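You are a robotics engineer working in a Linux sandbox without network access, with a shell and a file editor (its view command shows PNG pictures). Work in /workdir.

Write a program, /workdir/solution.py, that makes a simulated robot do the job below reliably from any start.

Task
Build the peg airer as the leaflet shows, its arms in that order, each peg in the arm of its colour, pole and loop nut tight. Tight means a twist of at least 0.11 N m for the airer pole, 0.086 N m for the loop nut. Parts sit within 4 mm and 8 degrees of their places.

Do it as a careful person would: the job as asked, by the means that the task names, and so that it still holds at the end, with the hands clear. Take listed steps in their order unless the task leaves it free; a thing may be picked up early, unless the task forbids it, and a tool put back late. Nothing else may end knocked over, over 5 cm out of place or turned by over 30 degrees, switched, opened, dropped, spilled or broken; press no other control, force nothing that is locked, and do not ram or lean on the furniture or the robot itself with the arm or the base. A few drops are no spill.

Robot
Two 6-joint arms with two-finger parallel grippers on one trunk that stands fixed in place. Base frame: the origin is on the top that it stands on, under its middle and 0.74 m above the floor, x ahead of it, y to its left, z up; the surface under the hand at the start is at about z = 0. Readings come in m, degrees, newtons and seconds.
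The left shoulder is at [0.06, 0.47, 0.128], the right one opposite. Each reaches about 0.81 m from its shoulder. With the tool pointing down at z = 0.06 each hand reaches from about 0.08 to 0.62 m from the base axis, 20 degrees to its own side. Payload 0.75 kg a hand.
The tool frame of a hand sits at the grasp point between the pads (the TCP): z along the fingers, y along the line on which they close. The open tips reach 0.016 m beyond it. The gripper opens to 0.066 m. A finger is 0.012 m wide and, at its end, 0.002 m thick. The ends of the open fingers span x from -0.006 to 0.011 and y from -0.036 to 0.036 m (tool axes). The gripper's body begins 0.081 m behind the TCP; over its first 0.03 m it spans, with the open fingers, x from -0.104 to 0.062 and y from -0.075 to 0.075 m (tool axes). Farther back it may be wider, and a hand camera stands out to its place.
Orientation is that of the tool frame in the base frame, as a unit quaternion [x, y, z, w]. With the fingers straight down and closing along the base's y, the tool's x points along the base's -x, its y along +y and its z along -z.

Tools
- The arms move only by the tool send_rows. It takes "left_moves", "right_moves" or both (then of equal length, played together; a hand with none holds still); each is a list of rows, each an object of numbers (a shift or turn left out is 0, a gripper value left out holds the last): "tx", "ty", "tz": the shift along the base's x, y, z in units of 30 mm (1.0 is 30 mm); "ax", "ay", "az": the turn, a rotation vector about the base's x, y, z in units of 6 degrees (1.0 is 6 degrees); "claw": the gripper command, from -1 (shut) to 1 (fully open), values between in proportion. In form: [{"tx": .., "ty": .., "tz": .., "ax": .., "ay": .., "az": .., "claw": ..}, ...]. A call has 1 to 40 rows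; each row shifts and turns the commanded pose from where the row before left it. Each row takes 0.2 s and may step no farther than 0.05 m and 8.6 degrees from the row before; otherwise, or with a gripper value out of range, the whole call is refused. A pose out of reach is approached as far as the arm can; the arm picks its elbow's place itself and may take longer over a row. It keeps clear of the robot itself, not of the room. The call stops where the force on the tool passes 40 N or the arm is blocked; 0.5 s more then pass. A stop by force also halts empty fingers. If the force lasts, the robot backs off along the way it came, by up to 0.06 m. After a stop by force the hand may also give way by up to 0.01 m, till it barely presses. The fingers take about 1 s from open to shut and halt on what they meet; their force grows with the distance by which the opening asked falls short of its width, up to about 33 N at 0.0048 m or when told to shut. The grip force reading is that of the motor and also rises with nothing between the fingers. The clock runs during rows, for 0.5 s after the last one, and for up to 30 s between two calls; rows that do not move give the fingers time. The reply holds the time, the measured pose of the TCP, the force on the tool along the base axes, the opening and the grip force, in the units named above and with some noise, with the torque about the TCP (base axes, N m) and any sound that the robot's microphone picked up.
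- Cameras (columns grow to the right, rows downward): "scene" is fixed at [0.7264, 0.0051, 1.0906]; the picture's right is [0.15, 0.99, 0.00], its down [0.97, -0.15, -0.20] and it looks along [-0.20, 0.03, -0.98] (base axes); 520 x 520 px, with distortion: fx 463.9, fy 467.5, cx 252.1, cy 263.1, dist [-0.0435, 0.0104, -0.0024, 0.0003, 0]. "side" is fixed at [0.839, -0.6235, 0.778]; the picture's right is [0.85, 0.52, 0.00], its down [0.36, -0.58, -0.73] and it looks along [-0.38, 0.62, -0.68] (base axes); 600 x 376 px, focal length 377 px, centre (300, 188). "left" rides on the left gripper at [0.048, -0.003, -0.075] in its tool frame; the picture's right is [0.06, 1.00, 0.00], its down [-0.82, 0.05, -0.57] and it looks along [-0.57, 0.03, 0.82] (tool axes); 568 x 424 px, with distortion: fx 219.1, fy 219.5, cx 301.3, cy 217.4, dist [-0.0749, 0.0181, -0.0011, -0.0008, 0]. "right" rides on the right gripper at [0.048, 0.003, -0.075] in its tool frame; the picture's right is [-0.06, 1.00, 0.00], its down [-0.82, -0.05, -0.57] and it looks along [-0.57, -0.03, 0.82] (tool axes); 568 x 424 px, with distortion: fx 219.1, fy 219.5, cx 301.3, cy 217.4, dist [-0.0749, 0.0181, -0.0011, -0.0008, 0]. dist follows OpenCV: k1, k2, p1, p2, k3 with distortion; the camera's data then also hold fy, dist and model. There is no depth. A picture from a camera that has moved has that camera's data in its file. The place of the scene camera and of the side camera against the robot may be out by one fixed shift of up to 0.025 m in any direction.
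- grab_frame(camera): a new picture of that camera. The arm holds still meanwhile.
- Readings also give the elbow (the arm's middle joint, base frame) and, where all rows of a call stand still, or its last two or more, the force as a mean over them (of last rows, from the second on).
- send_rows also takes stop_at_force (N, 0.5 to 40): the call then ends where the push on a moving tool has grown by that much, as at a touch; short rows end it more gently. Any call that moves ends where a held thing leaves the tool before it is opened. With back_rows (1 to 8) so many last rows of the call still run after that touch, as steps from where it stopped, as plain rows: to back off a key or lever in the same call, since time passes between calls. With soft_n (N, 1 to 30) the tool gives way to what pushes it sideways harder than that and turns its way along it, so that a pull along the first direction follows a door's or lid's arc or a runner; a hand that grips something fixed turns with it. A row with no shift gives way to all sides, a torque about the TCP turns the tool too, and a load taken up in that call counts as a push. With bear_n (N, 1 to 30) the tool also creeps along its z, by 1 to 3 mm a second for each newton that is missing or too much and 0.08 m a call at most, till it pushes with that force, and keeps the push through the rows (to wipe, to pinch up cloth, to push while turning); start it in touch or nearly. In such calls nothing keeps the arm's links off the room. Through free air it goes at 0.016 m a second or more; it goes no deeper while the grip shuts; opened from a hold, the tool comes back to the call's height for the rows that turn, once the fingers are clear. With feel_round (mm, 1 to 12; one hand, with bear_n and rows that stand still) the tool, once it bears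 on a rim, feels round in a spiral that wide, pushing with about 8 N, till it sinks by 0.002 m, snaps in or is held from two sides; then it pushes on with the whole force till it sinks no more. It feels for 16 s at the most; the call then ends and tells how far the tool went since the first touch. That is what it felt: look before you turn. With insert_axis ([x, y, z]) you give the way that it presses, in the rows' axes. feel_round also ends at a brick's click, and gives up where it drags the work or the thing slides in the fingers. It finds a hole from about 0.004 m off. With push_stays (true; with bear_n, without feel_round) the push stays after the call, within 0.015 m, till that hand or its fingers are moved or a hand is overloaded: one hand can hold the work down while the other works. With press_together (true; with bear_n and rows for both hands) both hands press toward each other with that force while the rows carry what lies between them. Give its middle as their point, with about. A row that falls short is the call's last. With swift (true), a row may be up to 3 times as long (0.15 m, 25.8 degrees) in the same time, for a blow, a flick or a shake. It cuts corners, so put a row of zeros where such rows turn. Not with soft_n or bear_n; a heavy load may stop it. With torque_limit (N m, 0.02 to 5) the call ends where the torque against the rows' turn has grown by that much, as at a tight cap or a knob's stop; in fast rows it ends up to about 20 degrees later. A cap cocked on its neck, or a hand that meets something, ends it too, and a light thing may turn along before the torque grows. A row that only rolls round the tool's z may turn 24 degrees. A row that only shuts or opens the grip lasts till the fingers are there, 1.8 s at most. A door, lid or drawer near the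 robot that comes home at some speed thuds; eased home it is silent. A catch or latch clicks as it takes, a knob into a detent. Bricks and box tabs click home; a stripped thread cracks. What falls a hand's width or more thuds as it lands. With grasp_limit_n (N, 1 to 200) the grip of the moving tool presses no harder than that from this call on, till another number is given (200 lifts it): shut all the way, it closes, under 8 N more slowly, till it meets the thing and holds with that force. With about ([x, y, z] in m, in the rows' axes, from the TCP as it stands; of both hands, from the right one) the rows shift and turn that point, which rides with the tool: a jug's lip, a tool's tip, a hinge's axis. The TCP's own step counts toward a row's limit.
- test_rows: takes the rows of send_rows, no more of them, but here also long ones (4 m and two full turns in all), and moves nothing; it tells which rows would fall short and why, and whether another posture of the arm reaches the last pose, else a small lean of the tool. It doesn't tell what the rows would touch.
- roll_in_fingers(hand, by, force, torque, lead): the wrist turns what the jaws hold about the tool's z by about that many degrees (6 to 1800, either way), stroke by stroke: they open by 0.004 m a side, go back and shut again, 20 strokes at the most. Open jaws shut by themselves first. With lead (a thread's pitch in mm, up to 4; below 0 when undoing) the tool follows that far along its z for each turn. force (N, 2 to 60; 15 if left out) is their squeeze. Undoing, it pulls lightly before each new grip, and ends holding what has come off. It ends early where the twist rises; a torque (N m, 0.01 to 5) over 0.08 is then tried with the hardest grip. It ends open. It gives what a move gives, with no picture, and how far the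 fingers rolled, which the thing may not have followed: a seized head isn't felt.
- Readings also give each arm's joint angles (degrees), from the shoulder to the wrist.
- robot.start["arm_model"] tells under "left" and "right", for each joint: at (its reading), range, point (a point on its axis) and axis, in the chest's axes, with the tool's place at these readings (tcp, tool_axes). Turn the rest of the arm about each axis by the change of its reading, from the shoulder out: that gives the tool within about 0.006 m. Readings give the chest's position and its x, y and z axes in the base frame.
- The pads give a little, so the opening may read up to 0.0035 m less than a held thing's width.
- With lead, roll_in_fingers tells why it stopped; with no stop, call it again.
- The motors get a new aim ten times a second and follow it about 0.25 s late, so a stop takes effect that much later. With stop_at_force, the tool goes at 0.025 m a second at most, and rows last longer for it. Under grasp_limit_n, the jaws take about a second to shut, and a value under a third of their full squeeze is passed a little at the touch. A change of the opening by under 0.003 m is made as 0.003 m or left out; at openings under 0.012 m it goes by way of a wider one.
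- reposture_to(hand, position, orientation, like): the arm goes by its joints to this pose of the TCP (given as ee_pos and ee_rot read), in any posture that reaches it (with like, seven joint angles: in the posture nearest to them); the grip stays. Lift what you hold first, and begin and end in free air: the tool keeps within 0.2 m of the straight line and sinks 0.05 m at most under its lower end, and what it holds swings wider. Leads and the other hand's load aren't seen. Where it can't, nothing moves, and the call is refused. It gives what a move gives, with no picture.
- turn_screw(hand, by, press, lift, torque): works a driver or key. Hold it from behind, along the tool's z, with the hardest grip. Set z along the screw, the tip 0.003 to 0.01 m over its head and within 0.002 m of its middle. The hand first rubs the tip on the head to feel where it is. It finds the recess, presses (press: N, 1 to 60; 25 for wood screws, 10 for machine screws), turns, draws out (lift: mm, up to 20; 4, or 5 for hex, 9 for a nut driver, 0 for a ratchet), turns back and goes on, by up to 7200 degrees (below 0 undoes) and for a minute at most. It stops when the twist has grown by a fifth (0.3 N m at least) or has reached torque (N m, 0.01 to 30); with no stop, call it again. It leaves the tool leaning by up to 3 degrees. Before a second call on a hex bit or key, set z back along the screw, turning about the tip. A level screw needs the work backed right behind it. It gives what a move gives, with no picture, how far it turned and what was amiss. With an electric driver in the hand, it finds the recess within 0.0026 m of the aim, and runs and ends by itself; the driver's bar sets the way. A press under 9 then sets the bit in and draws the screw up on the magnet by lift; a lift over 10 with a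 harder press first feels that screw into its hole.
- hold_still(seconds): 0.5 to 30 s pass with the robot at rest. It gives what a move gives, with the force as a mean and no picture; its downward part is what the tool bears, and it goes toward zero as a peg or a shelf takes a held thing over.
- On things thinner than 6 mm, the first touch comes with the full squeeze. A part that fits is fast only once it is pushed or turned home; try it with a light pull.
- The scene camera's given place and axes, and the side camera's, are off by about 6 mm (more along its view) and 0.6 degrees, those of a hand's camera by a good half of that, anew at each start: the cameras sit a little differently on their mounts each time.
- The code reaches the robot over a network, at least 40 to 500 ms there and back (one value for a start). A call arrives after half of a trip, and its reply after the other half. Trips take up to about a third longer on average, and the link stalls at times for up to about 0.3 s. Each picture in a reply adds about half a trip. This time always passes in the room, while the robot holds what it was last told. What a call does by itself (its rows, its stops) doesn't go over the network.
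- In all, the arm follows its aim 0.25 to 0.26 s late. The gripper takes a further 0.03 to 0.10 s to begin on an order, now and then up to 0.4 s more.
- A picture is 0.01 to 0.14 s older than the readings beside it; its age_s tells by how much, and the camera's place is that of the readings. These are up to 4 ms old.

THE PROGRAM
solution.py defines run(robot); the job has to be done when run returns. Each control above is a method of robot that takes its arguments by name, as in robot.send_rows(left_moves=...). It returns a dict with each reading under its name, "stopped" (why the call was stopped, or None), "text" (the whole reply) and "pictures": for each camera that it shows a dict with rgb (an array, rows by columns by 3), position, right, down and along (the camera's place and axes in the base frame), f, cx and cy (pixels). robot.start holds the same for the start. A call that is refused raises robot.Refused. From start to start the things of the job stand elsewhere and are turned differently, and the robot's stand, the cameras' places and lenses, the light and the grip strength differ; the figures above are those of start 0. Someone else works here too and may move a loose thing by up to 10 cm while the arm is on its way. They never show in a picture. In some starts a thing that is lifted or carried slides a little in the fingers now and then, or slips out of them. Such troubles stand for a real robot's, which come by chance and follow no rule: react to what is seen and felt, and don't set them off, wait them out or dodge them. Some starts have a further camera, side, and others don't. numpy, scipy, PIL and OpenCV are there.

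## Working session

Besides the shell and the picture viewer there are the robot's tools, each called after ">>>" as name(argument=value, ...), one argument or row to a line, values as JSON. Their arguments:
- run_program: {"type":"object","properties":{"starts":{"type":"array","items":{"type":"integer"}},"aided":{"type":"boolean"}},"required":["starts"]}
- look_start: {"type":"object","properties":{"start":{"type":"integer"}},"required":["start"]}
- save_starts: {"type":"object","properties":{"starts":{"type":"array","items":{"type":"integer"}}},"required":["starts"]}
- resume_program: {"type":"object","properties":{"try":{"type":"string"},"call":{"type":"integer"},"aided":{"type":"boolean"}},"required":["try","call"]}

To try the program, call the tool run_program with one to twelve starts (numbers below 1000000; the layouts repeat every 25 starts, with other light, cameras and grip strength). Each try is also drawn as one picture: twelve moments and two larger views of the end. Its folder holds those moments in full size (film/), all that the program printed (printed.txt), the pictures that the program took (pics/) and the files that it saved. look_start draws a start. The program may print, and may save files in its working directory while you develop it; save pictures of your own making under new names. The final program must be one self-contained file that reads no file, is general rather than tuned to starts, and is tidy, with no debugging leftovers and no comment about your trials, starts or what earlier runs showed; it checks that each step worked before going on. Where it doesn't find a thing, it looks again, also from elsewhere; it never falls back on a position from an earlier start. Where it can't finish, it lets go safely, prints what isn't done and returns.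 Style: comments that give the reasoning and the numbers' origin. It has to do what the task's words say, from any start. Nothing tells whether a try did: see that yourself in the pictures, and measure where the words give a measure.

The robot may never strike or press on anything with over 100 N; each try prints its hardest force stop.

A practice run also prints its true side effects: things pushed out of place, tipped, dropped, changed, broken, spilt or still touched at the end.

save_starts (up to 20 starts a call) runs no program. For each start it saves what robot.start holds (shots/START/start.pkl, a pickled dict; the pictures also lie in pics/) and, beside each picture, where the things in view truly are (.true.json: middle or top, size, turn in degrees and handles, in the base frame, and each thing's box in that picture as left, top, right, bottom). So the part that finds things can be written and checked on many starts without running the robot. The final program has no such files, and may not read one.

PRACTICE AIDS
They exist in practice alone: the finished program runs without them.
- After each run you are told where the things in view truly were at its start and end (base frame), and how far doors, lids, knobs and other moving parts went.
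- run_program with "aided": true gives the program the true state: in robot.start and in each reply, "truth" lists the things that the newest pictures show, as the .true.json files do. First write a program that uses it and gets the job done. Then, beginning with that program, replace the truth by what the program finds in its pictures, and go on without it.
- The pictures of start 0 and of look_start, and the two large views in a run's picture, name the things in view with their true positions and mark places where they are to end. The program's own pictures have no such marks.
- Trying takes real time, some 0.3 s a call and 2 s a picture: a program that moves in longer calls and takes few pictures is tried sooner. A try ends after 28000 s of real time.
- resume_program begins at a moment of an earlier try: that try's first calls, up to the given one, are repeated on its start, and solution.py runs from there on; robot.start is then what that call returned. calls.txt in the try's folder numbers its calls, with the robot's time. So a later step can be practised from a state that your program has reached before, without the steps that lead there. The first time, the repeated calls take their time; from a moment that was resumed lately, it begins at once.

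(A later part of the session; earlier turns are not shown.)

```bash
cd /workdir && cat src/g_job.py
```

```text
# ---------------------------------------------------------------- the job

SURVEY = np.array([[0, -25, 110, 0, 85, 0], [-5, 15, 72, -25, 100, -60], [-12, 18, 58, 0, 100, -130],
                   [-10, 25, 55, 35, 110, 35], [-30, 25, 55, 15, 110, 85], [-45, 15, 68, -15, 75, 40],
                   [-45, 15, 65, 15, 70, 130], [-45, 10, 55, -5, 95, 140], [-28, 12, 70, 10, 70, 150],
                   [-8, 10, 75, 0, 85, 160], [-30, 5, 78, -10, 102, 110], [-20, -35, 125, 25, 72, 70.]])
PARK = SURVEY[0]
TABLE = (0.15, -0.65), (0.8, 0.65)

# Heights of each part's origin: where it first meets the airer, where it comes to rest, and where it ends.
Seat = collections.namedtuple('Seat', 'rim floor end')
SEATS = {kind: Seat(*np.array(heights) * MM) for kind, heights in {
    'pole': (32, 23.5, 20), 'hub': (172, 110, 110), 'arm': (134, 117, 116.5), 'disc': (172, 149, 148.5),
    'nut': (172, 166, 160), 'peg': (148, 86, 83.5)}.items()}
POCKET, RING = 22.5 * MM, 127.5 * MM


def upright(T, height):
    return frame(np.r_[T[:2, 3], height], rz(bearing(T[:3, 0])))


class Job:
    def __init__(self, robot):
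        self.robot, self.scene = robot, Scene()
        self.left, self.right = self.arms = [Arm(robot, name, robot.start) for name in ('left', 'right')]
        self.trays = [Body('parts tray', 'grey'), Body('arm tray', 'grey')]
        self.foot, self.disc = Body('foot', 'slate'), Body('disc', 'slate')
        self.hub, self.pole, self.nut = [Body(kind, 'white') for kind in ('hub', 'pole', 'nut')]
        self.bars = {colour: Body('arm', colour) for colour in COLOURS}
        self.pegs = {colour: Body('peg', colour) for colour in COLOURS}

    # ------------------------------------------------------------ moving and looking

    def move(self, arm, q):
        for other in self.arms:
            if other is not arm and max(abs(other.q - PARK)[:3]) > 25:
                other.travel(self.scene.route(other, PARK))
        arm.travel(self.scene.route(arm, q))

    def look(self, arm):
        return View(arm, self.robot.grab_frame(camera=arm.name)['pictures'][arm.name])

    def survey(self):
        for arm in self.arms:
            View(arm, self.robot.start['pictures'][arm.name])
        for arm in self.arms[::-1]:
            arm.anchor()
            arm.travel([arm.q, PARK])
        views = []
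        for arm in self.arms[::-1]:
            for q in SURVEY * [-arm.sign, 1, 1, -arm.sign, 1, -arm.sign]:
                arm.travel([arm.q, q])
                views.append(self.look(arm))
        self.leaflet, self.order = read_leaflet(calibrate(self.arms, views), views)
        things = self.scene.things = [self.leaflet]
        right, left = views[:len(SURVEY)], views[len(SURVEY):]

        def locate(body, views, low, high):
            if find(body, views, things, low, high) <= 0.5:
                self.search(body)
            things.append(body)

        locate(self.foot, views, (0.25, -0.25), (0.7, 0.25))
        locate(self.trays[0], left, (0.25, 0.05), (0.78, 0.6))
        locate(self.trays[1], right, (0.25, -0.65), (0.78, 0))
        for body in (self.hub, self.pole, self.nut, self.disc):
            locate(body, left, self.trays[0].T[:2, 3] - 0.16, self.trays[0].T[:2, 3] + 0.16)
        for colour in COLOURS:
            locate(self.bars[colour], right, (0.28, -0.58), (0.7, -0.08))
            locate(self.pegs[colour], left, (0.22, 0), (0.76, 0.62))

    def search(self, body):
        """Looks for a thing that is not where it was, from the nearer arm's survey postures first."""
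        note('SEARCH', body)
        last = np.array([0.45, 0, 0]) if body.T is None else body.T[:3, 3]
        views = []
        for arm in sorted(self.arms, key=lambda arm: norm(arm.shoulder - last)):
            arm.jaws(OPEN)
            postures = SURVEY * [-arm.sign, 1, 1, -arm.sign, 1, -arm.sign]
            for q in sorted(postures, key=lambda q: norm(apply(inv(arm.camera(q)), last * [1, 1, 0]) - [0, -0.08, 0.2])):
                try:
                    self.move(arm, q)
                except Trouble:
                    continue
                views.append(self.look(arm))
                if len(views) % 4 == 0 and find(body, views, self.scene.things, *TABLE) > 0.5:
                    spy('found', body)
                    return
        raise Trouble(f'the {body} is nowhere to be seen')

    def refit(self, body, views, spread, pivot=None, reaches=(14, 8, 5, 3, 2)):
        """Corrects the body's pose from the views, if they show it; tells whether they do."""
        before = body.T
        support, n = fit(body, views, spread, self.scene.things, pivot, reaches)
        P = frame(before[:3, 3]) if pivot is None else pivot
        note('  refit', body, support, n, untwist(inv(P) @ body.T @ inv(before) @ P) / np.repeat([MM, DEG], 3))
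        if support < 0.5:
            body.T = before
        spy('', body)
        return support >= 0.5

    # ------------------------------------------------------------ taking and placing

    def take(self, arm, body, way):
        """Closes the fingers on the body. False if it was not where it was thought to be."""
        _, turn, lean, spare, slanted, grip = way
        hold = grasp(grip, grip.turns[turn], grip.leans[lean])
        planned = body.T @ hold
        arm.retreat = grip.rise * (-planned[:3, 2] if slanted else Z)
        self.move(arm, approach(arm, planned, arm.retreat)[-1])
        arm.jaws(OPEN)
        tilt = 0.3 if body.T[2, 2] > 0.99 else 3
        if not self.refit(body, [self.look(arm)], (4, 4, 0.5, tilt, tilt, 5), frame((body.T @ grip.pose)[:3, 3])):
            self.search(body)
            return False
        T = body.T @ hold
        distance, angle = apart(T, planned)
        if distance > 4 * MM or angle > 8:
            return False
        arm.jaws(grip.width + 2 * spare)
        arm.line(shifted(T, unit(arm.retreat) * 2 * MM))
        arm.settle(PAD, apply(T, PAD))
        off = apply(inv(arm.tool()) @ T, PAD) - PAD
        width = arm.jaws(0)
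        note('  grip', body, width / MM)
        if not -4.5 * MM < width - grip.width < 3 * MM:
            raise Trouble(f'the fingers missed the {body}')
        arm.load, arm.grip, arm.held = body, grip, frame(off * [1, 0, 1]) @ inv(hold)
        return True

    def withdraw(self, arm):
        T = shifted(arm.tool(), arm.retreat)
        arm.retreat = None
        arm.sink(-6 * MM)
        while arm.joints(T, 0.602) is None and apart(T, arm.tool())[0] > 5 * MM:
            T = between(arm.tool(), T, 0.8)
        arm.line(T)

    def let_go(self, arm):
        body, arm.load = arm.load, None
        body.T = arm.tool() @ arm.held
        arm.jaws(arm.grip.width + 8 * MM)
        self.withdraw(arm)

    def see_load(self, arm):
        """Measures how the load sits in the fingers, where it may have slid or swung about the pads."""
        view, body = self.look(arm), arm.load
        body.T = arm.tool(view.q) @ arm.held
        self.refit(body, [view], (2.5, 0.7, 2.5, 1, 5, 1), arm.tool(view.q) @ frame(PAD))
        arm.held = inv(arm.tool(view.q)) @ body.T
        return view

    def carry(self, arm, goal, rise):
        """Brings the load to that height over the goal, in the handiest of the turns that look alike, and returns it."""
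        body = arm.load
        goals = [goal @ frame(R=rz(turn)) for turn in range(0, 360, PERIOD[body.kind])]
        tools = [shifted(T, 6 * MM * Z) @ inv(arm.held) for T in goals]
        costs = self.scene.costs(arm, tools, [rise * Z] * len(goals), arm.grip.width + 8 * MM, lenient=True)
        if costs.min() == np.inf:
            raise Trouble(f'the {body} cannot be placed as it is held')
        self.move(arm, arm.joints(shifted(tools[costs.argmin()], rise * Z)))
        return goals[costs.argmin()]

    def put_down(self, arm, pose):
        if arm.load.kind == 'peg' and pose[2, 2] > 0.9:
            hole = inv(self.scene.rack.T) @ pose
            return self.insert(arm, self.scene.rack, lambda: self.scene.rack.T @ hole)
        pose = self.carry(arm, pose, 0.03)
        self.see_load(arm)
        arm.retreat = 0.04 * Z
        arm.line(shifted(pose, 3 * MM * Z) @ inv(arm.held))
        place = apply(pose @ inv(arm.held), PAD)
        arm.seat(PAD, place, 1, place[2], 4 * MM, -1)
        self.let_go(arm)

    def fetch(self, arm, body, goal, aside=False):
        """Gets the body into that arm's fingers in a way that suits the goal; with aside, only out of the way."""
        seat = SEATS[body.kind]
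        for _ in range(8):
            taker, way, stop = self.scene.plan(sorted(self.arms, key=lambda a: a is not arm), body, goal,
                                               seat.rim - seat.end + 0.012, aside)
            if self.take(taker, body, way):
                self.withdraw(taker)
                if stop is not None:
                    self.put_down(taker, stop)
                if stop is None or aside:
                    return
        raise Trouble(f'the {body} cannot be picked up')

    def insert(self, arm, base, place):
        """Sets the load in; place() is its goal, which hangs on the pose of the base."""
        body = arm.load
        seat = SEATS[body.kind]
        turned = inv(place()) @ self.carry(arm, place(), seat.rim - seat.end + 0.012)
        for _ in range(2):
            view = self.see_load(arm)
            self.refit(base, [view], (1.5, 1.5, 0.2, 0.1, 0.1, 3), reaches=(8, 5, 3, 2))
            goal = place() @ turned
            over = shifted(goal, (seat.rim - seat.end + 5 * MM) * Z)
            distance, angle = apart(arm.tool() @ arm.held, over)
            if distance > 5 * MM or angle > 1.5:
                arm.line(over @ inv(arm.held))
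            arm.settle(arm.held[:3, 3], over[:3, 3], 0.6 * MM, 2.5 * MM)
        arm.retreat = (max(seat.rim - seat.end + 0.015, arm.grip.rise)) * Z
        rim, floor, _ = np.array(seat) - seat.end + goal[2, 3]
        arm.seat(arm.held[:3, 3], goal[:3, 3], rim, floor, 5 * MM if body.kind == 'peg' else 7 * MM)
        self.see_load(arm)
        height = body.T[2, 3]
        if height > floor + max(3 * MM, 0.25 * (rim - floor)):
            arm.retreat = (rim - height + 0.015) * Z
            raise Trouble(f'the {body} did not go in')
        self.let_go(arm)
        body.T = shifted(goal, (seat.floor - seat.end) * Z)

    def persist(self, step, *arguments):
        """Runs a step; after a mishap it backs the hands off and runs it again."""
        for tries_left in range(5, -1, -1):
            try:
                for arm in self.arms:
                    if arm.retreat is not None:
                        if not arm.load:
                            arm.jaws(arm.width + 0.012)
                        self.withdraw(arm)
                return step(*arguments)
            except Trouble as trouble:
                note('TROUBLE', trouble)
                if not tries_left:
                    raise

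    def mount(self, arm, body, base, place):
        note('mount', body)
        if arm.load is not body:
            self.fetch(arm, body, place())
        self.insert(arm, base, place)
        arm.jaws(OPEN)
        wanted = body.T
        if not self.refit(body, [self.look(arm)], (1, 1, 3, 2, 2, 4)):
            raise Trouble(f'the {body} is not in its place')

    # ------------------------------------------------------------ the steps

    def drag_foot(self, spot):
        foot, grip = self.foot, GRIPS['foot'][0]
        stud = grip.pose[:3, 3]
        for _ in range(5):
            gap = (spot - foot.T[:3, 3]) * [1, 1, 0]
            note('drag', gap / MM)
            if norm(gap) < 4 * MM:
                return
            askew = np.sin((np.array(grip.turns) + bearing(foot.T[:3, 0]) - bearing(gap)) * DEG)[:, None] ** 2
            options = []
            for arm in self.arms:
                then = self.scene.puts(arm, foot, grip, shifted(foot.T, gap), grip.rise) + askew
                options.append((*cheapest(self.scene.picks(arm, foot, grip), then), arm))
            cost, way, arm = min(options, key=lambda option: option[0])
            if cost == np.inf:
                break
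            note('  plan', arm.name, cost, grip.leans[way[2]], askew[way[1]])
            if not self.take(arm, foot, way):
                continue
            arm.sink(-8 * MM)
            for _ in range(4):
                gap = (spot - apply(arm.tool() @ arm.held, stud)) * [1, 1, 0]
                if norm(gap) > 1.5 * MM:
                    n = int(norm(gap) / (7 * MM)) + 1
                    path = [arm.joints(shifted(arm.tool(), gap * k / n)) for k in range(1, n + 1)]
                    arm.steer([arm.aim + q - arm.q for q in path if q is not None], 2)
            self.let_go(arm)
            foot.T = shifted(upright(foot.T, 0), (apply(foot.T, stud) - foot.T[:3, 3]) * [1, 1, 0])
            arm.jaws(OPEN)
            if not self.refit(foot, [self.look(arm)], (4, 4, 0.3, 0, 0, 0)):
                self.search(foot)
        raise Trouble('the foot cannot be brought within reach of both hands')

    def make_room(self):
        things = self.scene.things
        self.scene.table = Delaunay(np.concatenate([apply(t.T, t.points) for t in things] + [[a.shoulder for a in self.arms]])[:, :2])
        spot = self.scene.work_spot(self.arms, self.leaflet, self.trays)
        note('spot', spot / MM)
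        far_ring = frame((spot + 0.15 * unit((spot - self.left.shoulder) * [1, 1, 0])) + SEATS['peg'].end * Z)
        self.scene.reserved, self.scene.rack = spot, self.trays[0]
        for peg in sorted(self.pegs.values(), key=lambda peg: -peg.T[2, 2] - norm(peg.T[:3, 3] - spot)):
            if norm((apply(peg.T, peg.points) - spot)[:, :2]).min() < 0.15:
                self.persist(self.fetch, self.left, peg, far_ring, True)
        self.persist(self.drag_foot, spot)

    def screw(self, body, stroke):
        arm, grip = self.left, GRIPS[body.kind][0]
        body.T = upright(body.T, SEATS[body.kind].end + MM)
        starts = [body.T @ grasp(grip, turn, 0) for turn in grip.turns]
        T = min(starts, key=lambda T: 999 if arm.joints(T) is None else abs(arm.joints(T)[5] + stroke / 2))
        above = next(U for lean in range(0, 60, 2) for U in [frame(T[:3, 3] + grip.rise * Z, cv2.Rodrigues(
            np.cross(unit((T[:3, 3] - arm.shoulder) * [1, 1, 0]), Z) * lean * DEG)[0] @ T[:3, :3])] if arm.joints(U, 0.598) is not None)
        self.move(arm, arm.joints(above))
        arm.jaws(grip.width + 0.022)
        arm.retreat = grip.rise * Z
        arm.line(shifted(T, 2 * MM * Z))
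        torques, axis = [0], apply(T, PAD * Z)
        tight = lambda: np.mean(torques[-2:]) > 0.26 or min(torques[-6:]) > 0.19
        for _ in range(20):
            arm.settle(PAD * Z, axis, 1 * MM, 2.5 * MM)
            if not -3.5 * MM < arm.jaws(0) - grip.width < 2 * MM:
                raise Trouble(f'the fingers missed the {body}')
            arm.sink(4 * MM)
            turned, centres = 0, []
            while turned < stroke and not tight():
                step = min(45 if torques[-1] < 0.14 else 15, stroke - turned)
                arm.roll(step)
                turned += step
                torques.append(arm.reply[arm.name + '_moment'][2])
                centres.append(apply(arm.tool(), PAD * Z))
            note('  stroke', arm.width / MM, (np.mean(centres, 0) - axis) / MM, torques[-len(centres):])
            arm.jaws(grip.width + 0.022)
            if tight():
                body.T = upright(arm.tool(), SEATS[body.kind].end)
                arm.sink(-0.01)
                arm.retreat = None
                arm.line(above @ frame(R=rz(turned)))
                return
            arm.sink(-3 * MM)
            arm.roll(-turned)
        raise Trouble(f'the {body} does not get tight')

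    def pocket(self, direction):
        """The place of an arm in the pocket that is nearest to that direction."""
        turn = direction + wrap(bearing(self.hub.T[:3, 0]) - direction, 72)
        return frame(np.r_[self.hub.T[:2, 3], SEATS['arm'].end], rz(turn)) @ frame(POCKET * X)

    def turn_hub(self, bar, by, riders):
        """Pushes the bar round clockwise with the shut fingers, 0.1 m from the pole."""
        arm = self.right
        centre = np.r_[self.hub.T[:2, 3], 0]
        start = bearing(bar.T[:3, 0])
        spots = [centre + rz(start + a) @ [0.1, 0, 0.135] for a in np.linspace(16, 6 - by, 22)]
        axes = [pointing(heading, lean) for heading in range(0, 360, 20) for lean in range(-40, 41, 10)]
        self.scene.things.remove(bar)
        costs = sum(self.scene.costs(arm, [frame(P, R) @ frame(-PAD) for R in axes], [0.04 * Z] * len(axes), 0) for P in spots[:1])
        self.scene.things = [t for t in self.scene.things if t not in riders]
        costs = costs + sum(self.scene.costs(arm, [frame(P, R) @ frame(-PAD) for R in axes], [0.04 * Z] * len(axes), 0) for P in spots[7::7])
        self.scene.things += riders
        tools = [frame(P, axes[costs.argmin()]) @ frame(-PAD) for P in spots]
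        note('turn hub', costs.min(), costs.argmin())
        self.move(arm, arm.joints(shifted(tools[0], 0.04 * Z)))
        arm.jaws(0)
        arm.retreat = 0.04 * Z
        arm.line(tools[0])
        arm.follow([arm.joints(T) for T in tools + tools[-2:-4:-1]])
        self.withdraw(arm)
        arm.jaws(OPEN)
        spin = frame(centre, rz(-by)) @ frame(-centre)
        for body in riders + [self.hub]:
            body.T = spin @ body.T

    def see_hub(self, arm, riders, views):
        """Measures how the hub is turned, and turns the arms in it along."""
        hub, before = self.hub, self.hub.T
        fits = []
        for turn in range(-24, 25, 12):
            hub.T = before @ frame(R=rz(turn))
            fits.append((fit(hub, views, (2, 2, 0.3, 0.1, 0.1, 10), [], reaches=(8, 5, 3, 2))[0], hub.T))
        support, hub.T = max(fits, key=lambda f: f[0])
        note('  hub', [round(f[0], 2) for f in fits], bearing((inv(before) @ hub.T)[:3, 0]))
        spy('', hub)
        for body in riders:
            body.T = hub.T @ inv(before) @ body.T

    def build(self):
        left, right = self.arms
        self.survey()
        spy('survey', self)
        self.make_room()
        on = lambda base, kind: lambda: upright(base.T, SEATS[kind].end)
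        self.persist(self.mount, left, self.pole, self.foot, on(self.foot, 'pole'))
        self.persist(self.screw, self.pole, 315)
        bars = [self.bars[colour] for colour in self.order]
        directions = range(240, 300, 5)
        pockets = [frame(np.r_[self.pole.T[:2, 3], SEATS['arm'].end], rz(d)) @ frame(POCKET * X) for d in directions]
        costs = [min(then.min() for _, then in self.scene.mounts(right, bars[0], T, 0.03)) for T in pockets]
        direction = directions[2 + np.argmin(np.convolve(costs, np.ones(5), 'valid'))]
        note('direction', direction, min(costs))
        self.persist(self.mount, left, self.hub, self.pole,
                     lambda: frame(np.r_[self.pole.T[:2, 3], SEATS['hub'].end], rz(direction)))
        for k, bar in enumerate(bars):
            if k:
                self.persist(self.turn_hub, bars[k - 1], 72 + wrap(bearing(bars[k - 1].T[:3, 0]) - direction), bars[:k])
                self.move(right, over_pocket)
                self.see_hub(right, bars[:k], [self.look(right)])
            self.persist(self.mount, right, bar, self.hub, lambda: self.pocket(direction))
            over_pocket = right.q
        self.persist(self.mount, left, self.disc, self.hub, on(self.hub, 'disc'))
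        self.persist(self.mount, left, self.nut, self.disc, on(self.disc, 'nut'))
        self.persist(self.screw, self.nut, 180)
        for colour in self.order:
            bar = self.bars[colour]
            self.persist(self.mount, left, self.pegs[colour], bar, lambda: upright(bar.T @ frame(RING * X), SEATS['peg'].end))
        self.move(left, PARK)


def run(robot):
    try:
        Job(robot).build()
    except Trouble as trouble:
        print('Not finished:', trouble)
```

```bash
cd /workdir && cat src/f_plan.py
```

```text
# ---------------------------------------------------------------- planning

def skin(low, high):
    """Points at most 18 mm apart on the faces of a box that is given in mm."""
    P = np.array(list(itertools.product(*[np.linspace(a, b, (b - a) // 18 + 2) for a, b in zip(low, high)])))
    return P[((P == low) | (P == high)).any(1)] * MM


HOUSING = np.concatenate([skin((-35, 24, -110), (30, 75, -62)), skin((-35, -75, -110), (30, -24, -62)),
                          skin((30, -25, -112), (62, 25, -72)), skin((-112, -28, -140), (30, 28, -81))])
FINGER = np.r_[np.linspace([(8, 0, 16), (8, 2.5, 16), (-1, 0, 16), (-1, 2.5, 16)],
                           [(20, 0, -37), (20, 22, -37), (-28, 0, -54), (-28, 22, -54)], 10).reshape(-1, 3) * MM, KNUCKLE]
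PAD = np.array([3, 0, 9]) * MM

Grip = collections.namedtuple('Grip', 'pose width turns leans rise drawback', defaults=[0])
ALL_ROUND = range(0, 360, 12)
GRIPS = {
    'foot': [Grip(frame(Z * 31.5 * MM), 8 * MM, ALL_ROUND, range(-40, 41, 8), 0.05)],
    'pole': [Grip(frame(Z * 79 * MM), 22 * MM, ALL_ROUND, range(-120, 121, 10), 0.095)],
    'hub': [Grip(frame(Z * 33.5 * MM), 22 * MM, ALL_ROUND, range(-40, 41, 5), 0.05)],
    'arm': [Grip(frame(np.array([x, 0, 26]) * MM), 12 * MM, (0, 180), range(-42, 43, 4), 0.04, drawback)
            for x, drawback in ((13, 0), (44, 2))],
    'disc': [Grip(frame(Z * 10.5 * MM), 52 * MM, ALL_ROUND, range(-40, 41, 5), 0.05)],
    'nut': [Grip(frame(Z * 11 * MM), 26 * MM, (0, 180), range(-120, 121, 5), 0.07)],
    'peg': [Grip(frame(Z * 70 * MM), 26 * MM, ALL_ROUND, range(-144, 145, 8), 0.08),
            Grip(frame(Z * 38 * MM), 12 * MM, ALL_ROUND, [*range(-144, -47, 8), *range(48, 145, 8)], 0.06, np.inf)],
}
PERIOD = {'foot': 360, 'pole': 12, 'hub': 72, 'arm': 360, 'disc': 12, 'nut': 12, 'peg': 12}
LIKED_LEAN = {'pole': (0, 10), 'hub': (5, 25), 'arm': (-18, 20), 'disc': (5, 25), 'nut': (0, 20), 'peg': (25, 45)}
Way = collections.namedtuple('Way', 'cost turn lean spare slanted grip')


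def grasp(grip, turn, lean):
    """The tool's frame in the frame of the part."""
    return grip.pose @ frame(R=pointing(turn, lean)) @ frame(-PAD)


def cheapest(ways, then):
    return min([(way.cost + then[way.turn, way.lean], way) for way in ways], default=(np.inf, None))


def approach(arm, T, retreat, lenient=False):
    """Postures along a straight retreat from the tool frame T, or None where the arm cannot follow it."""
    path = []
    for share in (0, 0.2, 0.55, 1):
        q = arm.joints(shifted(T, retreat * share), 0.604 if lenient else 0.598)
        if q is None or q[4] < 15 - 5 * lenient or max(abs(q[[3, 5]])) > 160 + 8 * lenient or (path and max(abs(q - path[-1])) > 30):
            return None
        path.append(q)
    return path


class Scene:
    def __init__(self):
        self.things = []

    def gaps(self, P, radius, skip=None):
        """The least gap of each set of spheres to the table and to each thing, up to 40 mm."""
        gaps = [(P[..., 2] - radius).min(-1)]
        for thing in self.things:
            if thing is not skip:
                corners = apply(thing.T, thing.points)
                near = np.all((P > corners.min(0) - 0.04 - radius[:, None]) & (P < corners.max(0) + 0.04 + radius[:, None]), -1)
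                distance = np.ones(near.shape)
                distance[near] = thing.distance(P[near])
                gaps.append((distance - radius).min(-1))
        return np.minimum(np.stack(gaps, -1), 0.04)

    def arm_gaps(self, arm, path, width):
        hand = np.concatenate(fingers(FINGER, min(width, OPEN)) + [HOUSING])
        P = []
        for q in path:
            T, (shoulder, _, elbow, wrist, _, _) = arm.tool(q), arm.chain(q)[1]
            bends = [shoulder, shoulder + rz(q[0]) @ ry(q[1]) @ (UPPER_ARM * Z), elbow, wrist, apply(T, -0.14 * Z)]
            links = np.linspace(bends[:-1], bends[1:], 8).reshape(-1, 3)
            P.append(np.r_[apply(T, hand), links])
        return self.gaps(np.array(P), np.repeat([0, 5 * MM, 40 * MM], [2 * len(FINGER), len(HOUSING), len(links)]), arm.load)

    def body_gaps(self, body, poses):
        return self.gaps(np.array([apply(T, body.points) for T in poses]), np.zeros(len(body.points)), body)

    def route(self, arm, goal):
        """A path by the joints to the goal, which lifts the shoulder on the way as far as it takes to pass clear."""
        t = np.linspace(0, 1, 41)[:, None]
        best = 0, None
        for lift, fold in itertools.product((0, 4, 8, 13, 20, 30, 40), (0, 0.8)):
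            path = arm.q + (goal - arm.q) * (t - 0.9 * np.sin(2 * np.pi * t) / (2 * np.pi))
            path += np.sin(np.pi * t) * [0, -lift, fold * lift, 0, 0, 0]
            gaps = self.arm_gaps(arm, path, arm.width)
            if arm.load:
                gaps = np.minimum(gaps, self.body_gaps(arm.load, [arm.tool(q) @ arm.held for q in path]))
            needed = np.clip(np.minimum(gaps[0] + 0.08 * t, gaps[-1] + 0.08 * (1 - t)), MM, 0.025)
            room = np.min(1 + (gaps - needed)[2:-2] / np.maximum(needed[2:-2], 5 * MM))
            best = max(best, (room, path), key=lambda b: b[0])
            if room > 0.85:
                break
        if best[1] is None:
            note('  route', arm.q, goal, gaps.min(0) / MM, gaps.argmin(0))
            raise Trouble(f'the {arm.name} arm has no clear way')
        return best[1]

    def costs(self, arm, tools, retreats, width, lenient=False):
        """How awkward each tool frame is to come to and leave; infinite where it cannot be done."""
        tips = np.concatenate(fingers(FINGER[:4], width))
        paths = [approach(arm, T, retreat, lenient) if T[2, 2] < -0.1 and apply(T, tips)[:, 2].min() > -MM else None
                 for T, retreat in zip(tools, retreats)]
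        reached = [k for k, path in enumerate(paths) if path]
        costs = np.full(len(paths), np.inf)
        if reached:
            q = np.array([paths[k] for k in reached])
            gaps = self.arm_gaps(arm, q.reshape(-1, 6), width).reshape(len(q), 4, -1).min(1)
            strain = ((q[..., 3] / 200) ** 2 + (q[..., 5] / 250) ** 4 + (np.maximum(40 - q[..., [2, 4]], 0) ** 2).sum(-1) / 900).max(1)
            costs[reached] = np.where(gaps.min(1) > (-4 * MM if lenient else MM), strain + 3 * np.exp(-gaps / (6 * MM)).sum(1), np.inf)
        return costs

    def grasps(self, arm, body, grip, pose, spare, slanted=False):
        """The cost of each grasp, by turn and lean, if the body stood in that pose."""
        tools = [pose @ grasp(grip, turn, lean) for turn in grip.turns for lean in grip.leans]
        before, body.T = body.T, pose
        costs = self.costs(arm, tools, [grip.rise * (-T[:3, 2] if slanted else Z) for T in tools], grip.width + 2 * spare)
        body.T = before
        return costs.reshape(-1, len(grip.leans))

    def lifts(self, body, retreat):
        gaps = self.body_gaps(body, [shifted(body.T, retreat * share) for share in np.linspace(0, 1, 6)])
        return np.all((gaps[0] < -2 * MM) | (gaps[1:] > -MM))

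    def picks(self, arm, body, grip):
        """Each way to take the body up from where it is."""
        ways = []
        for spare, slanted in [(8 * MM, False), (4 * MM, False)] if self.lifts(body, grip.rise * Z) else [(6 * MM, True)]:
            costs = self.grasps(arm, body, grip, body.T, spare, slanted)
            ways += [Way(costs[i, j] + (spare < 5 * MM), i, j, spare, slanted, grip) for i, j in np.argwhere(costs < np.inf) if not slanted
                     or self.lifts(body, -grip.rise * (body.T @ grasp(grip, grip.turns[i], grip.leans[j]))[:3, 2])]
        return ways

    def puts(self, arm, body, grip, pose, rise):
        """The cost of letting go in that pose, by the grasp's turn and lean; the body may be turned as it looks alike."""
        period = PERIOD[body.kind]
        turns = grip.turns if period == 360 else ALL_ROUND
        costs = self.grasps(arm, body, grip._replace(turns=turns, rise=rise), shifted(pose, 6 * MM * Z), 4 * MM)
        return np.array([costs[[(other - turn) % period == 0 for other in turns]].min(0) for turn in grip.turns])

    def free_holes(self, peg):
        holes = [self.rack.T @ frame(np.array([-103, 43 * k, 9.5]) * MM) for k in range(-2, 3)]
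        return [T for T in holes if np.sum(self.body_gaps(peg, [T]) < 4 * MM) == 1]

    def free_places(self, body, arms):
        """Poses in which the body can lie on the table or a tray, the roomiest places first."""
        rest = RESTS[body.kind][-1][0]
        corners = apply(rest, body.points)
        rest = shifted(rest, -(corners.min(0) + corners.max(0)) / 2 * [1, 1, 0])
        patch = np.concatenate([circle(24) * r for r in np.linspace(0, np.ptp(corners, axis=0)[:2].max() / 2 + 0.012, 6)])
        P = np.array(list(itertools.product(np.arange(0.2, 0.7, 0.02), np.arange(-0.6, 0.6, 0.02), (0, 4 * MM))))
        distance = lambda P: np.min([thing.distance(P) for thing in self.things if thing is not body], 0)
        on_table = self.table.find_simplex((P[:, None] + patch)[..., :2]).min(1) >= 0
        borne = (P[:, 2] == 0) | (distance(P[:, None] + patch - MM * Z).max(1) < 0)
        P = P[on_table & borne & (norm(P - self.reserved) > 0.2) & (distance(P[:, None] + np.r_[patch + MM * Z, patch + 0.015 * Z]).min(1) > 0)]
        worth = distance(P[:, None] + np.outer([0.09, 0.13], Z)).min(1)
        for arm in arms:
            worth -= 2 * (norm((P - arm.shoulder)[:, :2]) - 0.45) ** 2
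        for _ in range(8):
            if len(P):
                best = P[worth.argmax()]
                yield [frame(best, rz(turn)) @ rest for turn in range(0, 360, 30)]
                P, worth = P[norm(P - best) > 0.06], worth[norm(P - best) > 0.06]

    def mounts(self, arm, body, goal, rise):
        """For each grip that will do for setting the body in, the cost by the grasp's turn and lean."""
        liked, within = LIKED_LEAN[body.kind]
        return [(grip, self.puts(arm, body, grip, goal, rise) + ((np.array(grip.leans) - liked) / within) ** 2 + grip.drawback)
                for grip in GRIPS[body.kind] if grip.drawback < np.inf]

    def plan(self, arms, body, goal, rise, aside=False):
        """How to take the body so that the first arm can set it in at goal: (arm, way, where to put it down first)."""
        mounts = self.mounts(arms[0], body, goal, rise)
        if not aside:
            cost, way = min((cheapest(self.picks(arms[0], body, grip), then) for grip, then in mounts), key=lambda c: c[0])
            if cost < np.inf:
                note('  direct', body, cost, way.grip.leans[way.lean], way[3:5], way.grip.drawback)
                return arms[0], way, None
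        for arm, grip in itertools.product(arms, GRIPS[body.kind]):
            ways = self.picks(arm, body, grip)
            racked = [self.free_holes(body)] if grip is GRIPS['peg'][0] else []
            best, enough = (np.inf, None, None), 11
            for stops in itertools.chain(racked, self.free_places(body, {arm, arms[0]})) if ways else ():
                for stop in stops:
                    then = self.mounts(arm, body, stop, rise)[0][1] if racked and stops is racked[0] else self.puts(arm, body, grip, stop, 0.04)
                    cost, way = cheapest(ways, then)
                    if cost < best[0]:
                        cost += min(np.min(self.grasps(arms[0], body, last, stop, 8 * MM) + then) for last, then in mounts)
                        best = min(best, (cost, way, stop), key=lambda b: b[0])
                if best[0] < enough:
                    break
                enough += 0.5
            if best[0] < np.inf:
                note('  via', body, best[2][:3, 3], best[2][2, 2], best[0], grip.leans[best[1].lean])
                return arm, *best[1:]
        raise Trouble(f'the {body} cannot be grasped')

    def work_spot(self, arms, leaflet, trays):
        P = np.array(list(itertools.product(np.arange(0.3, 0.55, 3 * MM), np.arange(-0.1, 0.25, 3 * MM), [0])))
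        rim = P[:, None] + circle(48) * 0.068 + 3 * MM * Z
        tips = P[:, None] + circle(48) * 0.155 + 0.083 * Z
        P = P[np.min([apply(inv(leaflet.T), tips)[..., 2]] + [tray.distance(rim) for tray in trays], (0, 2)) > 4 * MM]
        left, right = [norm((P - arm.shoulder)[:, :2]) for arm in arms]
        return P[np.argmin(right + 5 * np.maximum(left - 0.53, 0))]
```

```bash
cd /workdir && cat src/b_view.py src/c_calib.py src/d_shapes.py
```

```text
# ---------------------------------------------------------------- pictures

# Corners of one finger in mm: the tool's x, the distance from the pad's face, the tool's z.
BLADE = np.array([(8, 0.5, 16.5), (8, 3, 16.5), (-1, 0.5, 16), (-1, 3, 16), (20, 7, -37), (20, 22, -37),
                  (-28, 7, -54), (-28, 22, -54), (-25, 8, -70), (20, 8, -70)]) * MM
KNUCKLE = np.array([(x, y, z) for x, z in ((12, -33), (20, -37), (23, -44), (22, -70), (0, -70)) for y in (8, 33)]) * MM


def fingers(corners, width):
    return [(corners + Y * width / 2) * [1, side, 1] for side in (1, -1)]


class View:
    def __init__(self, arm, picture):
        self.arm, self.rgb, self.width = arm, np.ascontiguousarray(picture['rgb']), arm.width
        self.focal = np.array([picture['f'], picture.get('fy', picture['f'])])
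        self.centre = np.array([picture['cx'], picture['cy']])
        self.lens = np.array(picture.get('dist', np.zeros(5)), float)
        u, _, v = np.linalg.svd(np.c_[picture['right'], picture['down'], picture['along']])
        given = frame(picture['position'], u @ v)
        before = arm.nominal(arm.q)
        if arm.mount is None:
            arm.mount = inv(before) @ given
        crept = untwist(inv(before) @ given @ inv(arm.mount))
        self.q = arm.q + arm.joint_step(before[:3, :3] @ crept[:3], before[:3, :3] @ crept[3:])
        self.place()
        dark = self.rgb[(self.clear == 0) & (self.rgb.max(2) < 110) & (self.rgb.max(2) > 20)].mean(0)
        self.gain = np.float32((dark.mean() * np.array([1.04, 1, 0.98]) / dark) ** 0.85)
        self.smooth = cv2.GaussianBlur(self.rgb, (0, 0), 0.6)

    def colours(self, uv):
        return sample(self.smooth, uv) * self.gain

    def shows(self, uv):
        return sample(self.clear, uv) > 0

    def place(self):
        self.T = self.arm.camera(self.q)
        hidden = np.zeros(self.rgb.shape[:2], np.uint8)
        for corners in fingers(BLADE, self.width) + fingers(KNUCKLE, self.width):
            C = apply(inv(self.T) @ self.arm.tool(self.q), corners)
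            C = C[cv2.convexHull(np.float32(C[:, :2] / C[:, 2:]), returnPoints=False).ravel()]
            outline = np.linspace(C, np.roll(C, -1, 0), 8, axis=1).reshape(-1, 3)
            cv2.fillPoly(hidden, [np.int32(self.pixels(outline))], 1)
        hidden[0] = hidden[-8:] = hidden[:, 0] = hidden[:, -1] = 1
        self.clear = 1 - cv2.dilate(hidden, np.ones((7, 7)))

    def pixels(self, C):
        x, y = np.moveaxis(C[..., :2] / np.maximum(C[..., 2:], MM), -1, 0)
        k1, k2, p1, p2, k3 = self.lens
        r = np.minimum(x * x + y * y, 5)
        g = 1 + r * (k1 + r * (k2 + r * k3)) + np.clip(2 * (p1 * y + p2 * x), -0.1, 0.1)
        return np.stack([x * g + p2 * r, y * g + p1 * r], -1) * self.focal + self.centre

    def project(self, P):
        return self.pixels(apply(inv(self.T), P))

    def rays(self, uv):
        K = np.array([[self.focal[0], 0, self.centre[0]], [0, self.focal[1], self.centre[1]], [0, 0, 1]])
        flat = cv2.undistortPointsIter(np.reshape(uv, (-1, 1, 2)).astype(float), K, self.lens, None, None, (1, 20, 0))
        return unit(np.c_[flat[:, 0], np.ones(len(flat))])


def sample(image, uv):
    shape = uv.shape[:-1] + image.shape[2:]
    if not uv.size:
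        return np.zeros(shape)
    return cv2.remap(image, np.float32(np.clip(uv, -9, 9999)).reshape(len(uv), -1, 2), None, cv2.INTER_LINEAR).reshape(shape)


COLOURS = ('red', 'yellow', 'green', 'blue', 'pink')
# hue, how strictly it is held to, and the saturations between which a pixel comes to count
HUES = {'red': (0, 4, 0.04, 0.16), 'yellow': (87, 1.2, 0.045, 0.12), 'green': (140, 1.5, 0.02, 0.09),
        'blue': (237, 1.5, 0.085, 0.15), 'pink': (-38, 0.7, 0.002, 0.03), 'slate': (228, 1.2, 0.018, 0.055)}


def likeness(colour, rgb, graded=False):
    r, g, b = np.moveaxis(rgb + 6, -1, 0)
    u, v = (r - g) / (r + g + b), (g - b) / (r + g + b)
    if colour == 'white':
        return np.maximum(1 + 1.5 * np.log(np.minimum(r, b) / 255) - 4 * np.hypot(u, v), -1)
    if colour == 'grey':
        like = 1.4 - np.hypot(u + 0.012, v + 0.02) / 0.06
        return like if graded else np.clip(like, 0, 1)
    hue, strict, none, full = HUES[colour]
    c, s = float(np.cos(hue * DEG)), float(np.sin(hue * DEG))
    tint = c * u + s * v - strict * abs(c * v - s * u)
    if graded:
        return np.maximum(tint, 0) / full * (r + g + b) / 500
    like = np.clip((tint - none) / (full - none), 0, 1)
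    deeper = {'pink': 'red', 'slate': 'blue'}.get(colour)
    return like * (1 - likeness(deeper, rgb)) if deeper else like


# ---------------------------------------------------------------- self-calibration

CAL_SPREAD = np.r_[np.full(3, 5 * MM), np.array([0.5, 0.5, 1, 1, 1, 3, 2, 3]) * DEG, np.full(3, 4 * MM), np.full(3, 0.35 * DEG)]


def bare_wood(view):
    r, g, b = np.moveaxis(np.log(cv2.blur(view.rgb, (3, 3)) * view.gain + 1), 2, 0)
    return cv2.erode(np.uint8((abs(g - b - 0.22) < 0.13) & (abs(r - g - 0.11) < 0.14)) & view.clear, np.ones((9, 9)))


def matched_rays(views):
    sift, found = cv2.SIFT_create(1200, contrastThreshold=0.012), []
    for view in views:
        points, marks = sift.detectAndCompute(cv2.cvtColor(view.rgb, cv2.COLOR_RGB2GRAY), view.clear)
        uv = np.array([p.pt for p in points]) - 0.25
        found.append((view.rays(uv), np.sqrt(marks / marks.sum(1, keepdims=True)), sample(bare_wood(view), uv) > 0))
    which, rays, wooden = [], [], []
    for i, j in itertools.combinations(range(len(views)), 2):
        gap = 1 - found[i][1] @ found[j][1].T
        best, nearest = gap.argmin(1), np.partition(gap, 1, axis=1)
        sure = (nearest[:, 0] < 0.6 * nearest[:, 1]) & (gap.argmin(0)[best] == np.arange(len(best)))
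        which += [(i, j)] * sure.sum()
        rays.append(np.stack([found[i][0][sure], found[j][0][best[sure]]], 1))
        wooden.append(found[i][2][sure] & found[j][2][best[sure]])
    return np.array(which), np.concatenate(rays), np.concatenate(wooden)


def calibrate(arms, views, M=None):
    which, rays, wooden = M or matched_rays(views)
    spread = np.tile(CAL_SPREAD, 2)

    def meet(x):
        cal = dict(zip(arms, (x * spread).reshape(2, -1)))
        T = np.array([view.arm.camera(view.q, cal[view.arm]) for view in views])
        a, b = np.einsum('nkij,nkj->kni', T[which, :3, :3], rays)
        start, end = T[which.T, :3, 3]
        base = end - start
        skew = np.sum(base * np.cross(a, b), 1) / np.hypot(norm(np.cross(base, a)), norm(np.cross(base, b)))
        on_top = start + a * (start[:, 2] / np.maximum(-a[:, 2], 0.1))[:, None]
        off_top = np.sum(unit(on_top - end) * unit(np.cross(b, np.cross(base, b))), 1) / np.sqrt(2)
        across = np.cross(a, b)
        depth = np.sum(np.cross(base, b) * across, 1) / np.maximum(np.sum(across ** 2, 1), 1e-9)
        return np.r_[skew, off_top] * views[0].focal[0], start + a * depth[:, None], depth, norm(across)

    x = np.zeros(len(spread))
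    for scale in (12, 8, 6, 4, 3, 2, 1.5, 1, 1, 1, 0.7, 0.7, 0.7, 0.5, 0.5, 0.5, 0.5, 0.5):
        miss, points, depth, parallax = meet(x)
        n = len(points)
        weight = (depth > 0.1) / (1 + (miss[:n] / scale / 2) ** 2) ** 2
        flat = np.zeros(n)
        if scale <= 1:
            good = (weight > 0.5) & (parallax > 0.15) & (abs(points[:, 2]) < 0.03) & wooden
            normal, offset = main_plane(points[good], 0)
            flat = weight * good / (1 + ((points @ normal - offset) / (3 * MM)) ** 2) ** 2
        weight = np.r_[weight, flat]
        J = np.array([meet(x + step)[0] - miss for step in np.eye(len(x)) * 1e-3]).T / 1e-3
        x -= np.linalg.solve(J.T @ (J * weight[:, None]) + np.eye(len(x)) * (2*scale) ** 2, J.T @ (weight * miss) + x * (2*scale) ** 2)
    for arm, cal in zip(arms, (x * spread).reshape(2, -1)):
        arm.cal = cal
    for view in views:
        view.place()
    note('matches', n, (weight[:n] > 0.5).sum(), (flat > 0.3).sum(), np.median(abs(miss[:n])))
    return points[(weight[:n] > 0.5) & (parallax > 0.15)]


def main_plane(P, slope):
    """The plane (upward normal, offset) that most of the points lie in, of about that slope in degrees."""
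    three = P[np.random.default_rng(0).integers(len(P), size=(400, 3))]
    normals = unit(np.cross(three[:, 1] - three[:, 0], three[:, 2] - three[:, 0]))
    near = abs(P @ normals.T - np.sum(normals * three[:, 0], 1)) < 2.5 * MM
    P = P[near[:, np.argmax(near.sum(0) * (abs(np.arccos(abs(normals[:, 2])) / DEG - slope) < 5))]]
    normal = np.linalg.eigh(np.cov(P.T))[1][:, 0]
    normal *= np.sign(normal[2])
    return normal, normal @ P.mean(0)


# ---------------------------------------------------------------- shapes

def joined(pieces):
    """Pieces of outline as four arrays: points, tangents and the normals of the two faces that meet there."""
    return [np.concatenate(column) for column in zip(*[np.broadcast_arrays(*piece) for piece in pieces])]


def spaced(length, pitch=5 * MM):
    """Fractions along an edge, as a column, that keep off its corners."""
    n = int(np.clip(length / pitch, 3, 24))
    return np.arange(1, n + 1)[:, None] / (n + 1)


def circle(n):
    a = (np.arange(n) + 0.5) * 2 * np.pi / n
    return np.c_[np.cos(a), np.sin(a), np.zeros(n)]


class Round:
    """An upright cylinder, tube or cone; sizes in mm."""

    def __init__(self, radius, low, high, top=None, bore=0, x=0):
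        self.radius, self.low, self.high, self.bore, self.middle = radius * MM, low * MM, high * MM, bore * MM, X * x * MM
        self.slope = 0 if top is None else (top - radius) / (high - low)

    def radius_at(self, z):
        return self.radius + self.slope * (z - self.low)

    def distance(self, P):
        out, z = norm(P[..., :2] - self.middle[:2]), P[..., 2]
        d = np.maximum((out - self.radius_at(z)) / np.hypot(1, self.slope), np.maximum(self.low - z, z - self.high))
        return np.maximum(d, self.bore - out) if self.bore else d

    def edges(self, eye):
        U = circle(int(20 + 800 * self.radius))
        pieces = []
        for z, face in ((self.low, -Z), (self.high, Z)):
            pieces.append((self.middle + U * self.radius_at(z) + Z * z, np.cross(Z, U), unit(U - self.slope * Z), face))
            if self.bore:
                pieces.append((self.middle + U * self.bore + Z * z, np.cross(Z, U), -U, face))
        z = self.low + (self.high - self.low) * spaced(self.high - self.low)
        graze = np.arccos(np.clip(self.radius_at(eye[2]) / norm((eye - self.middle)[:2]), -1, 1)) / DEG
        for side in (1, -1):
            u = rz(bearing(eye - self.middle) + side * graze) @ X
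            P = self.middle + u * self.radius_at(z) + Z * z
            normal, bend = unit(u - self.slope * Z), 0.02 * unit(eye - P)
            pieces.append((P, unit(Z + self.slope * u), normal + bend, normal - bend))
        return joined(pieces)


class Block:
    def __init__(self, low, high, axes=np.eye(3)):
        self.middle, self.half, self.axes = np.add(high, low) * MM / 2, np.subtract(high, low) * MM / 2, axes

    def distance(self, P):
        return (abs(P @ self.axes - self.middle) - self.half).max(-1)

    def edges(self, eye):
        pieces = [(self.middle + self.half * (a * (2 * spaced(2 * a @ self.half) - 1) + i * b + j * c), a, i * b, j * c)
                  for a, b, c in ((X, Y, Z), (Y, Z, X), (Z, X, Y)) for i in (1, -1) for j in (1, -1)]
        return [column @ self.axes.T for column in joined(pieces)]


class Pocket(Block):
    def edges(self, eye):
        P, along, a, b = super().edges(eye)
        mouth = (a + b)[:, 2] > 0
        inward = Z - (a + b)[mouth]
        return P[mouth] - Z * MM, along[mouth], Z + 0.01 * inward, 0.01 * inward - Z


class Loop:
    def __init__(self, radius, wire, height):
        self.radius, self.wire, self.height = radius * MM, wire * MM, height * MM

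    def distance(self, P):
        return np.hypot(np.hypot(P[..., 0], P[..., 2] - self.height) - self.radius, P[..., 1]) - self.wire

    def edges(self, eye):
        U = circle(32)[:, [0, 2, 1]]
        core, along = U * self.radius + Z * self.height, np.cross(Y, U)
        sight = unit(eye - core)
        return joined([(core + self.wire * n, along, n + 0.1 * sight, n - 0.1 * sight)
                       for n in (unit(np.cross(along, sight)), unit(np.cross(sight, along)))])


def rim(x, y):
    return [Block((-a, b - 4, 0), (a, b, 7), rz(turn)) for a, b, turn in ((x, y, 0), (y, x, 90), (x, y, 180), (y, x, 270))]


SHAPES = {
    'foot': ([Round(68, 0, 10.7)], [Round(68, 10.7, 21, top=16), Round(4, 21, 32)]),
    'pole': ([Round(11, 0, 90.5)], [Round(6, 90, 140), Round(4, 140, 152)]),
    'hub': ([Round(36, 0, 24)] + [Pocket((15.35, -5, -1), (29.3, 5, 25), rz(72 * k)) for k in range(5)],
            [Round(11.3, 24, 37)]),
    'arm': ([Block((-6.5, -6, 18), (115, 6, 32)), Block((-6.5, -4.5, 0), (6.5, 4.5, 18)),
             Round(14.6, 18, 32, bore=10.2, x=127.5)], []),
    'disc': ([Round(26, 0, 12)], []),
    'nut': ([Round(13, 0, 14), Loop(14.6, 3.6, 31)], []),
    'peg': ([Round(13, 64.5, 75), Round(9.5, 50, 64.5), Round(4.3, 0, 50, top=7)], []),
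    'parts tray': ([Block((-135, -120, 0), (135, 120, 4)), Block((-120, -110, 68), (-85, 110, 74))] + rim(135, 120),
                   [Block((-120, y, 0), (-85, y + 6, 70)) for y in (-110, 104)]),
    'arm tray': ([Block((-135, -120, 0), (135, 120, 4))] + rim(135, 120),
                 [Block((-122, y, 0), (100, y + 8, 24)) for y in (-44, 36)]),
    'leaflet': ([Block((-210, 0, -8), (210, 303, 0))], []),
}


class Body:
    def __init__(self, kind, colour, T=None):
        self.kind, self.colour, self.T = kind, colour, T
        self.drawn, unseen = SHAPES[kind]
        self.solids = [solid for solid in self.drawn + unseen if not isinstance(solid, Pocket)]
        self.points = np.concatenate([solid.edges(X + Z)[0][::2] for solid in self.solids])

    def __str__(self):
        return f'{self.colour} {self.kind}'

    def distance(self, P):
        P = apply(inv(self.T), P)
        return np.min([solid.distance(P) for solid in self.solids], 0)

    def outline(self, view, others=()):
        """The points of the outline that the view can show, and the way out of the body at each."""
        eye, R = view.T[:3, 3], self.T[:3, :3]
        edges = [solid.edges(apply(inv(self.T), eye)) for solid in self.drawn]
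        mouth = np.concatenate([np.full(len(e[0]), isinstance(s, Pocket)) for s, e in zip(self.drawn, edges)])
        P, along, a, b = [column @ R.T for column in joined(edges)]
        P += self.T[:3, 3]
        sight = unit(eye - P)
        out = unit(np.cross(along, sight))
        out *= np.sign(np.sum(out * (a + b), 1))[:, None]
        keep = (np.sum(a * sight, 1) * np.sum(b * sight, 1) < 0) & view.shows(view.project(P))
        P, along, out, sight, mouth = P[keep], along[keep], out[keep], sight[keep], mouth[keep]
        beside = (P + 0.3 * MM * np.where(mouth[:, None], R[:, 2], out))[:, None]
        ray = sight[:, None] * (np.r_[0:4, 4:40:3, 40:160:6] * MM)[:, None]
        keep = (self.distance(beside + ray).min(1) > 0) & (mouth | (self.distance(beside - ray).min(1) > 0))
        for other in others:
            if other is not self and norm(other.T[:3, 3] - self.T[:3, 3]) < 0.25:
                keep &= other.distance(beside + ray[:, 4:]).min(1) > 0
        return P[keep], along[keep], out[keep]


def edge_search(view, uv, normal, colour, reach):
    steps = np.arange(-reach - 2, reach + 2.1, 0.5)
    line = uv[:, None] + normal[:, None] * steps[:, None]
    profile = np.mean([view.colours(line + k * normal[:, None, ::-1] * [-1, 1]) for k in (-1, 0, 1)], 0)
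    change = norm(profile[:, 2:] - profile[:, :-2])[:, 2:-2]
    like = likeness(colour, profile, graded=True)
    before, here, after, steps = change[:, :-2], change[:, 1:-1], change[:, 2:], steps[4:-4]
    worth = (here >= before) * (here > after) * here / (here + 10) * np.clip(like[:, :-8] - like[:, 8:], 0, 1)
    pick = np.arange(len(uv)), (worth * np.exp(-0.5 * (steps / reach) ** 2)).argmax(1)
    bulge = np.maximum(2 * here - before - after, 1e-6)
    return steps[pick[1]] + 0.25 * np.clip((after - before) / bulge, -1, 1)[pick], worth[pick]


def fit(body, views, spread, others=(), pivot=None, reaches=(8, 5, 3, 2)):
    start = body.T
    pivot = frame(start[:3, 3]) if pivot is None else pivot
    spread = np.array(spread) * np.repeat([MM, DEG], 3)
    x = np.zeros(6)
    for reach in reaches:
        rows, misses, worths = [np.zeros((0, 6))], [[]], [[]]
        for view in views:
            P, along, out = body.outline(view, others)
            if len(P) < 5:
                continue
            uv = view.project(P)
            slope = (view.project(P[:, None] + np.eye(3) * 1e-4) - uv[:, None]) / 1e-4
            normal = unit(np.einsum('ni,nij->nj', along, slope))[:, ::-1] * [-1, 1]
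            pull = np.einsum('nij,nj->ni', slope, normal)
            side = np.sign(np.sum(pull * out, 1))[:, None]
            miss, worth = edge_search(view, uv, normal * side, body.colour, reach)
            rows.append(side * np.c_[pull @ pivot[:3, :3], np.cross(P - pivot[:3, 3], pull) @ pivot[:3, :3]] * spread)
            misses.append(miss), worths.append(worth)
        J, miss, worth = np.concatenate(rows), np.concatenate(misses), np.concatenate(worths)
        step = np.zeros(6)
        for _ in range(5):
            weight = worth / (1 + ((miss - J @ step) / (reach / 4)) ** 2)
            step = np.linalg.solve(J.T @ (J * weight[:, None]) + 2*np.eye(6), J.T @ (weight * miss) - 2*x)
        x += step
        body.T = pivot @ twist(x * spread) @ inv(pivot) @ start
    return np.sum((abs(miss - J @ step) < 1.2) & (worth > 0.08)) / (len(miss) + 5), len(miss)
```

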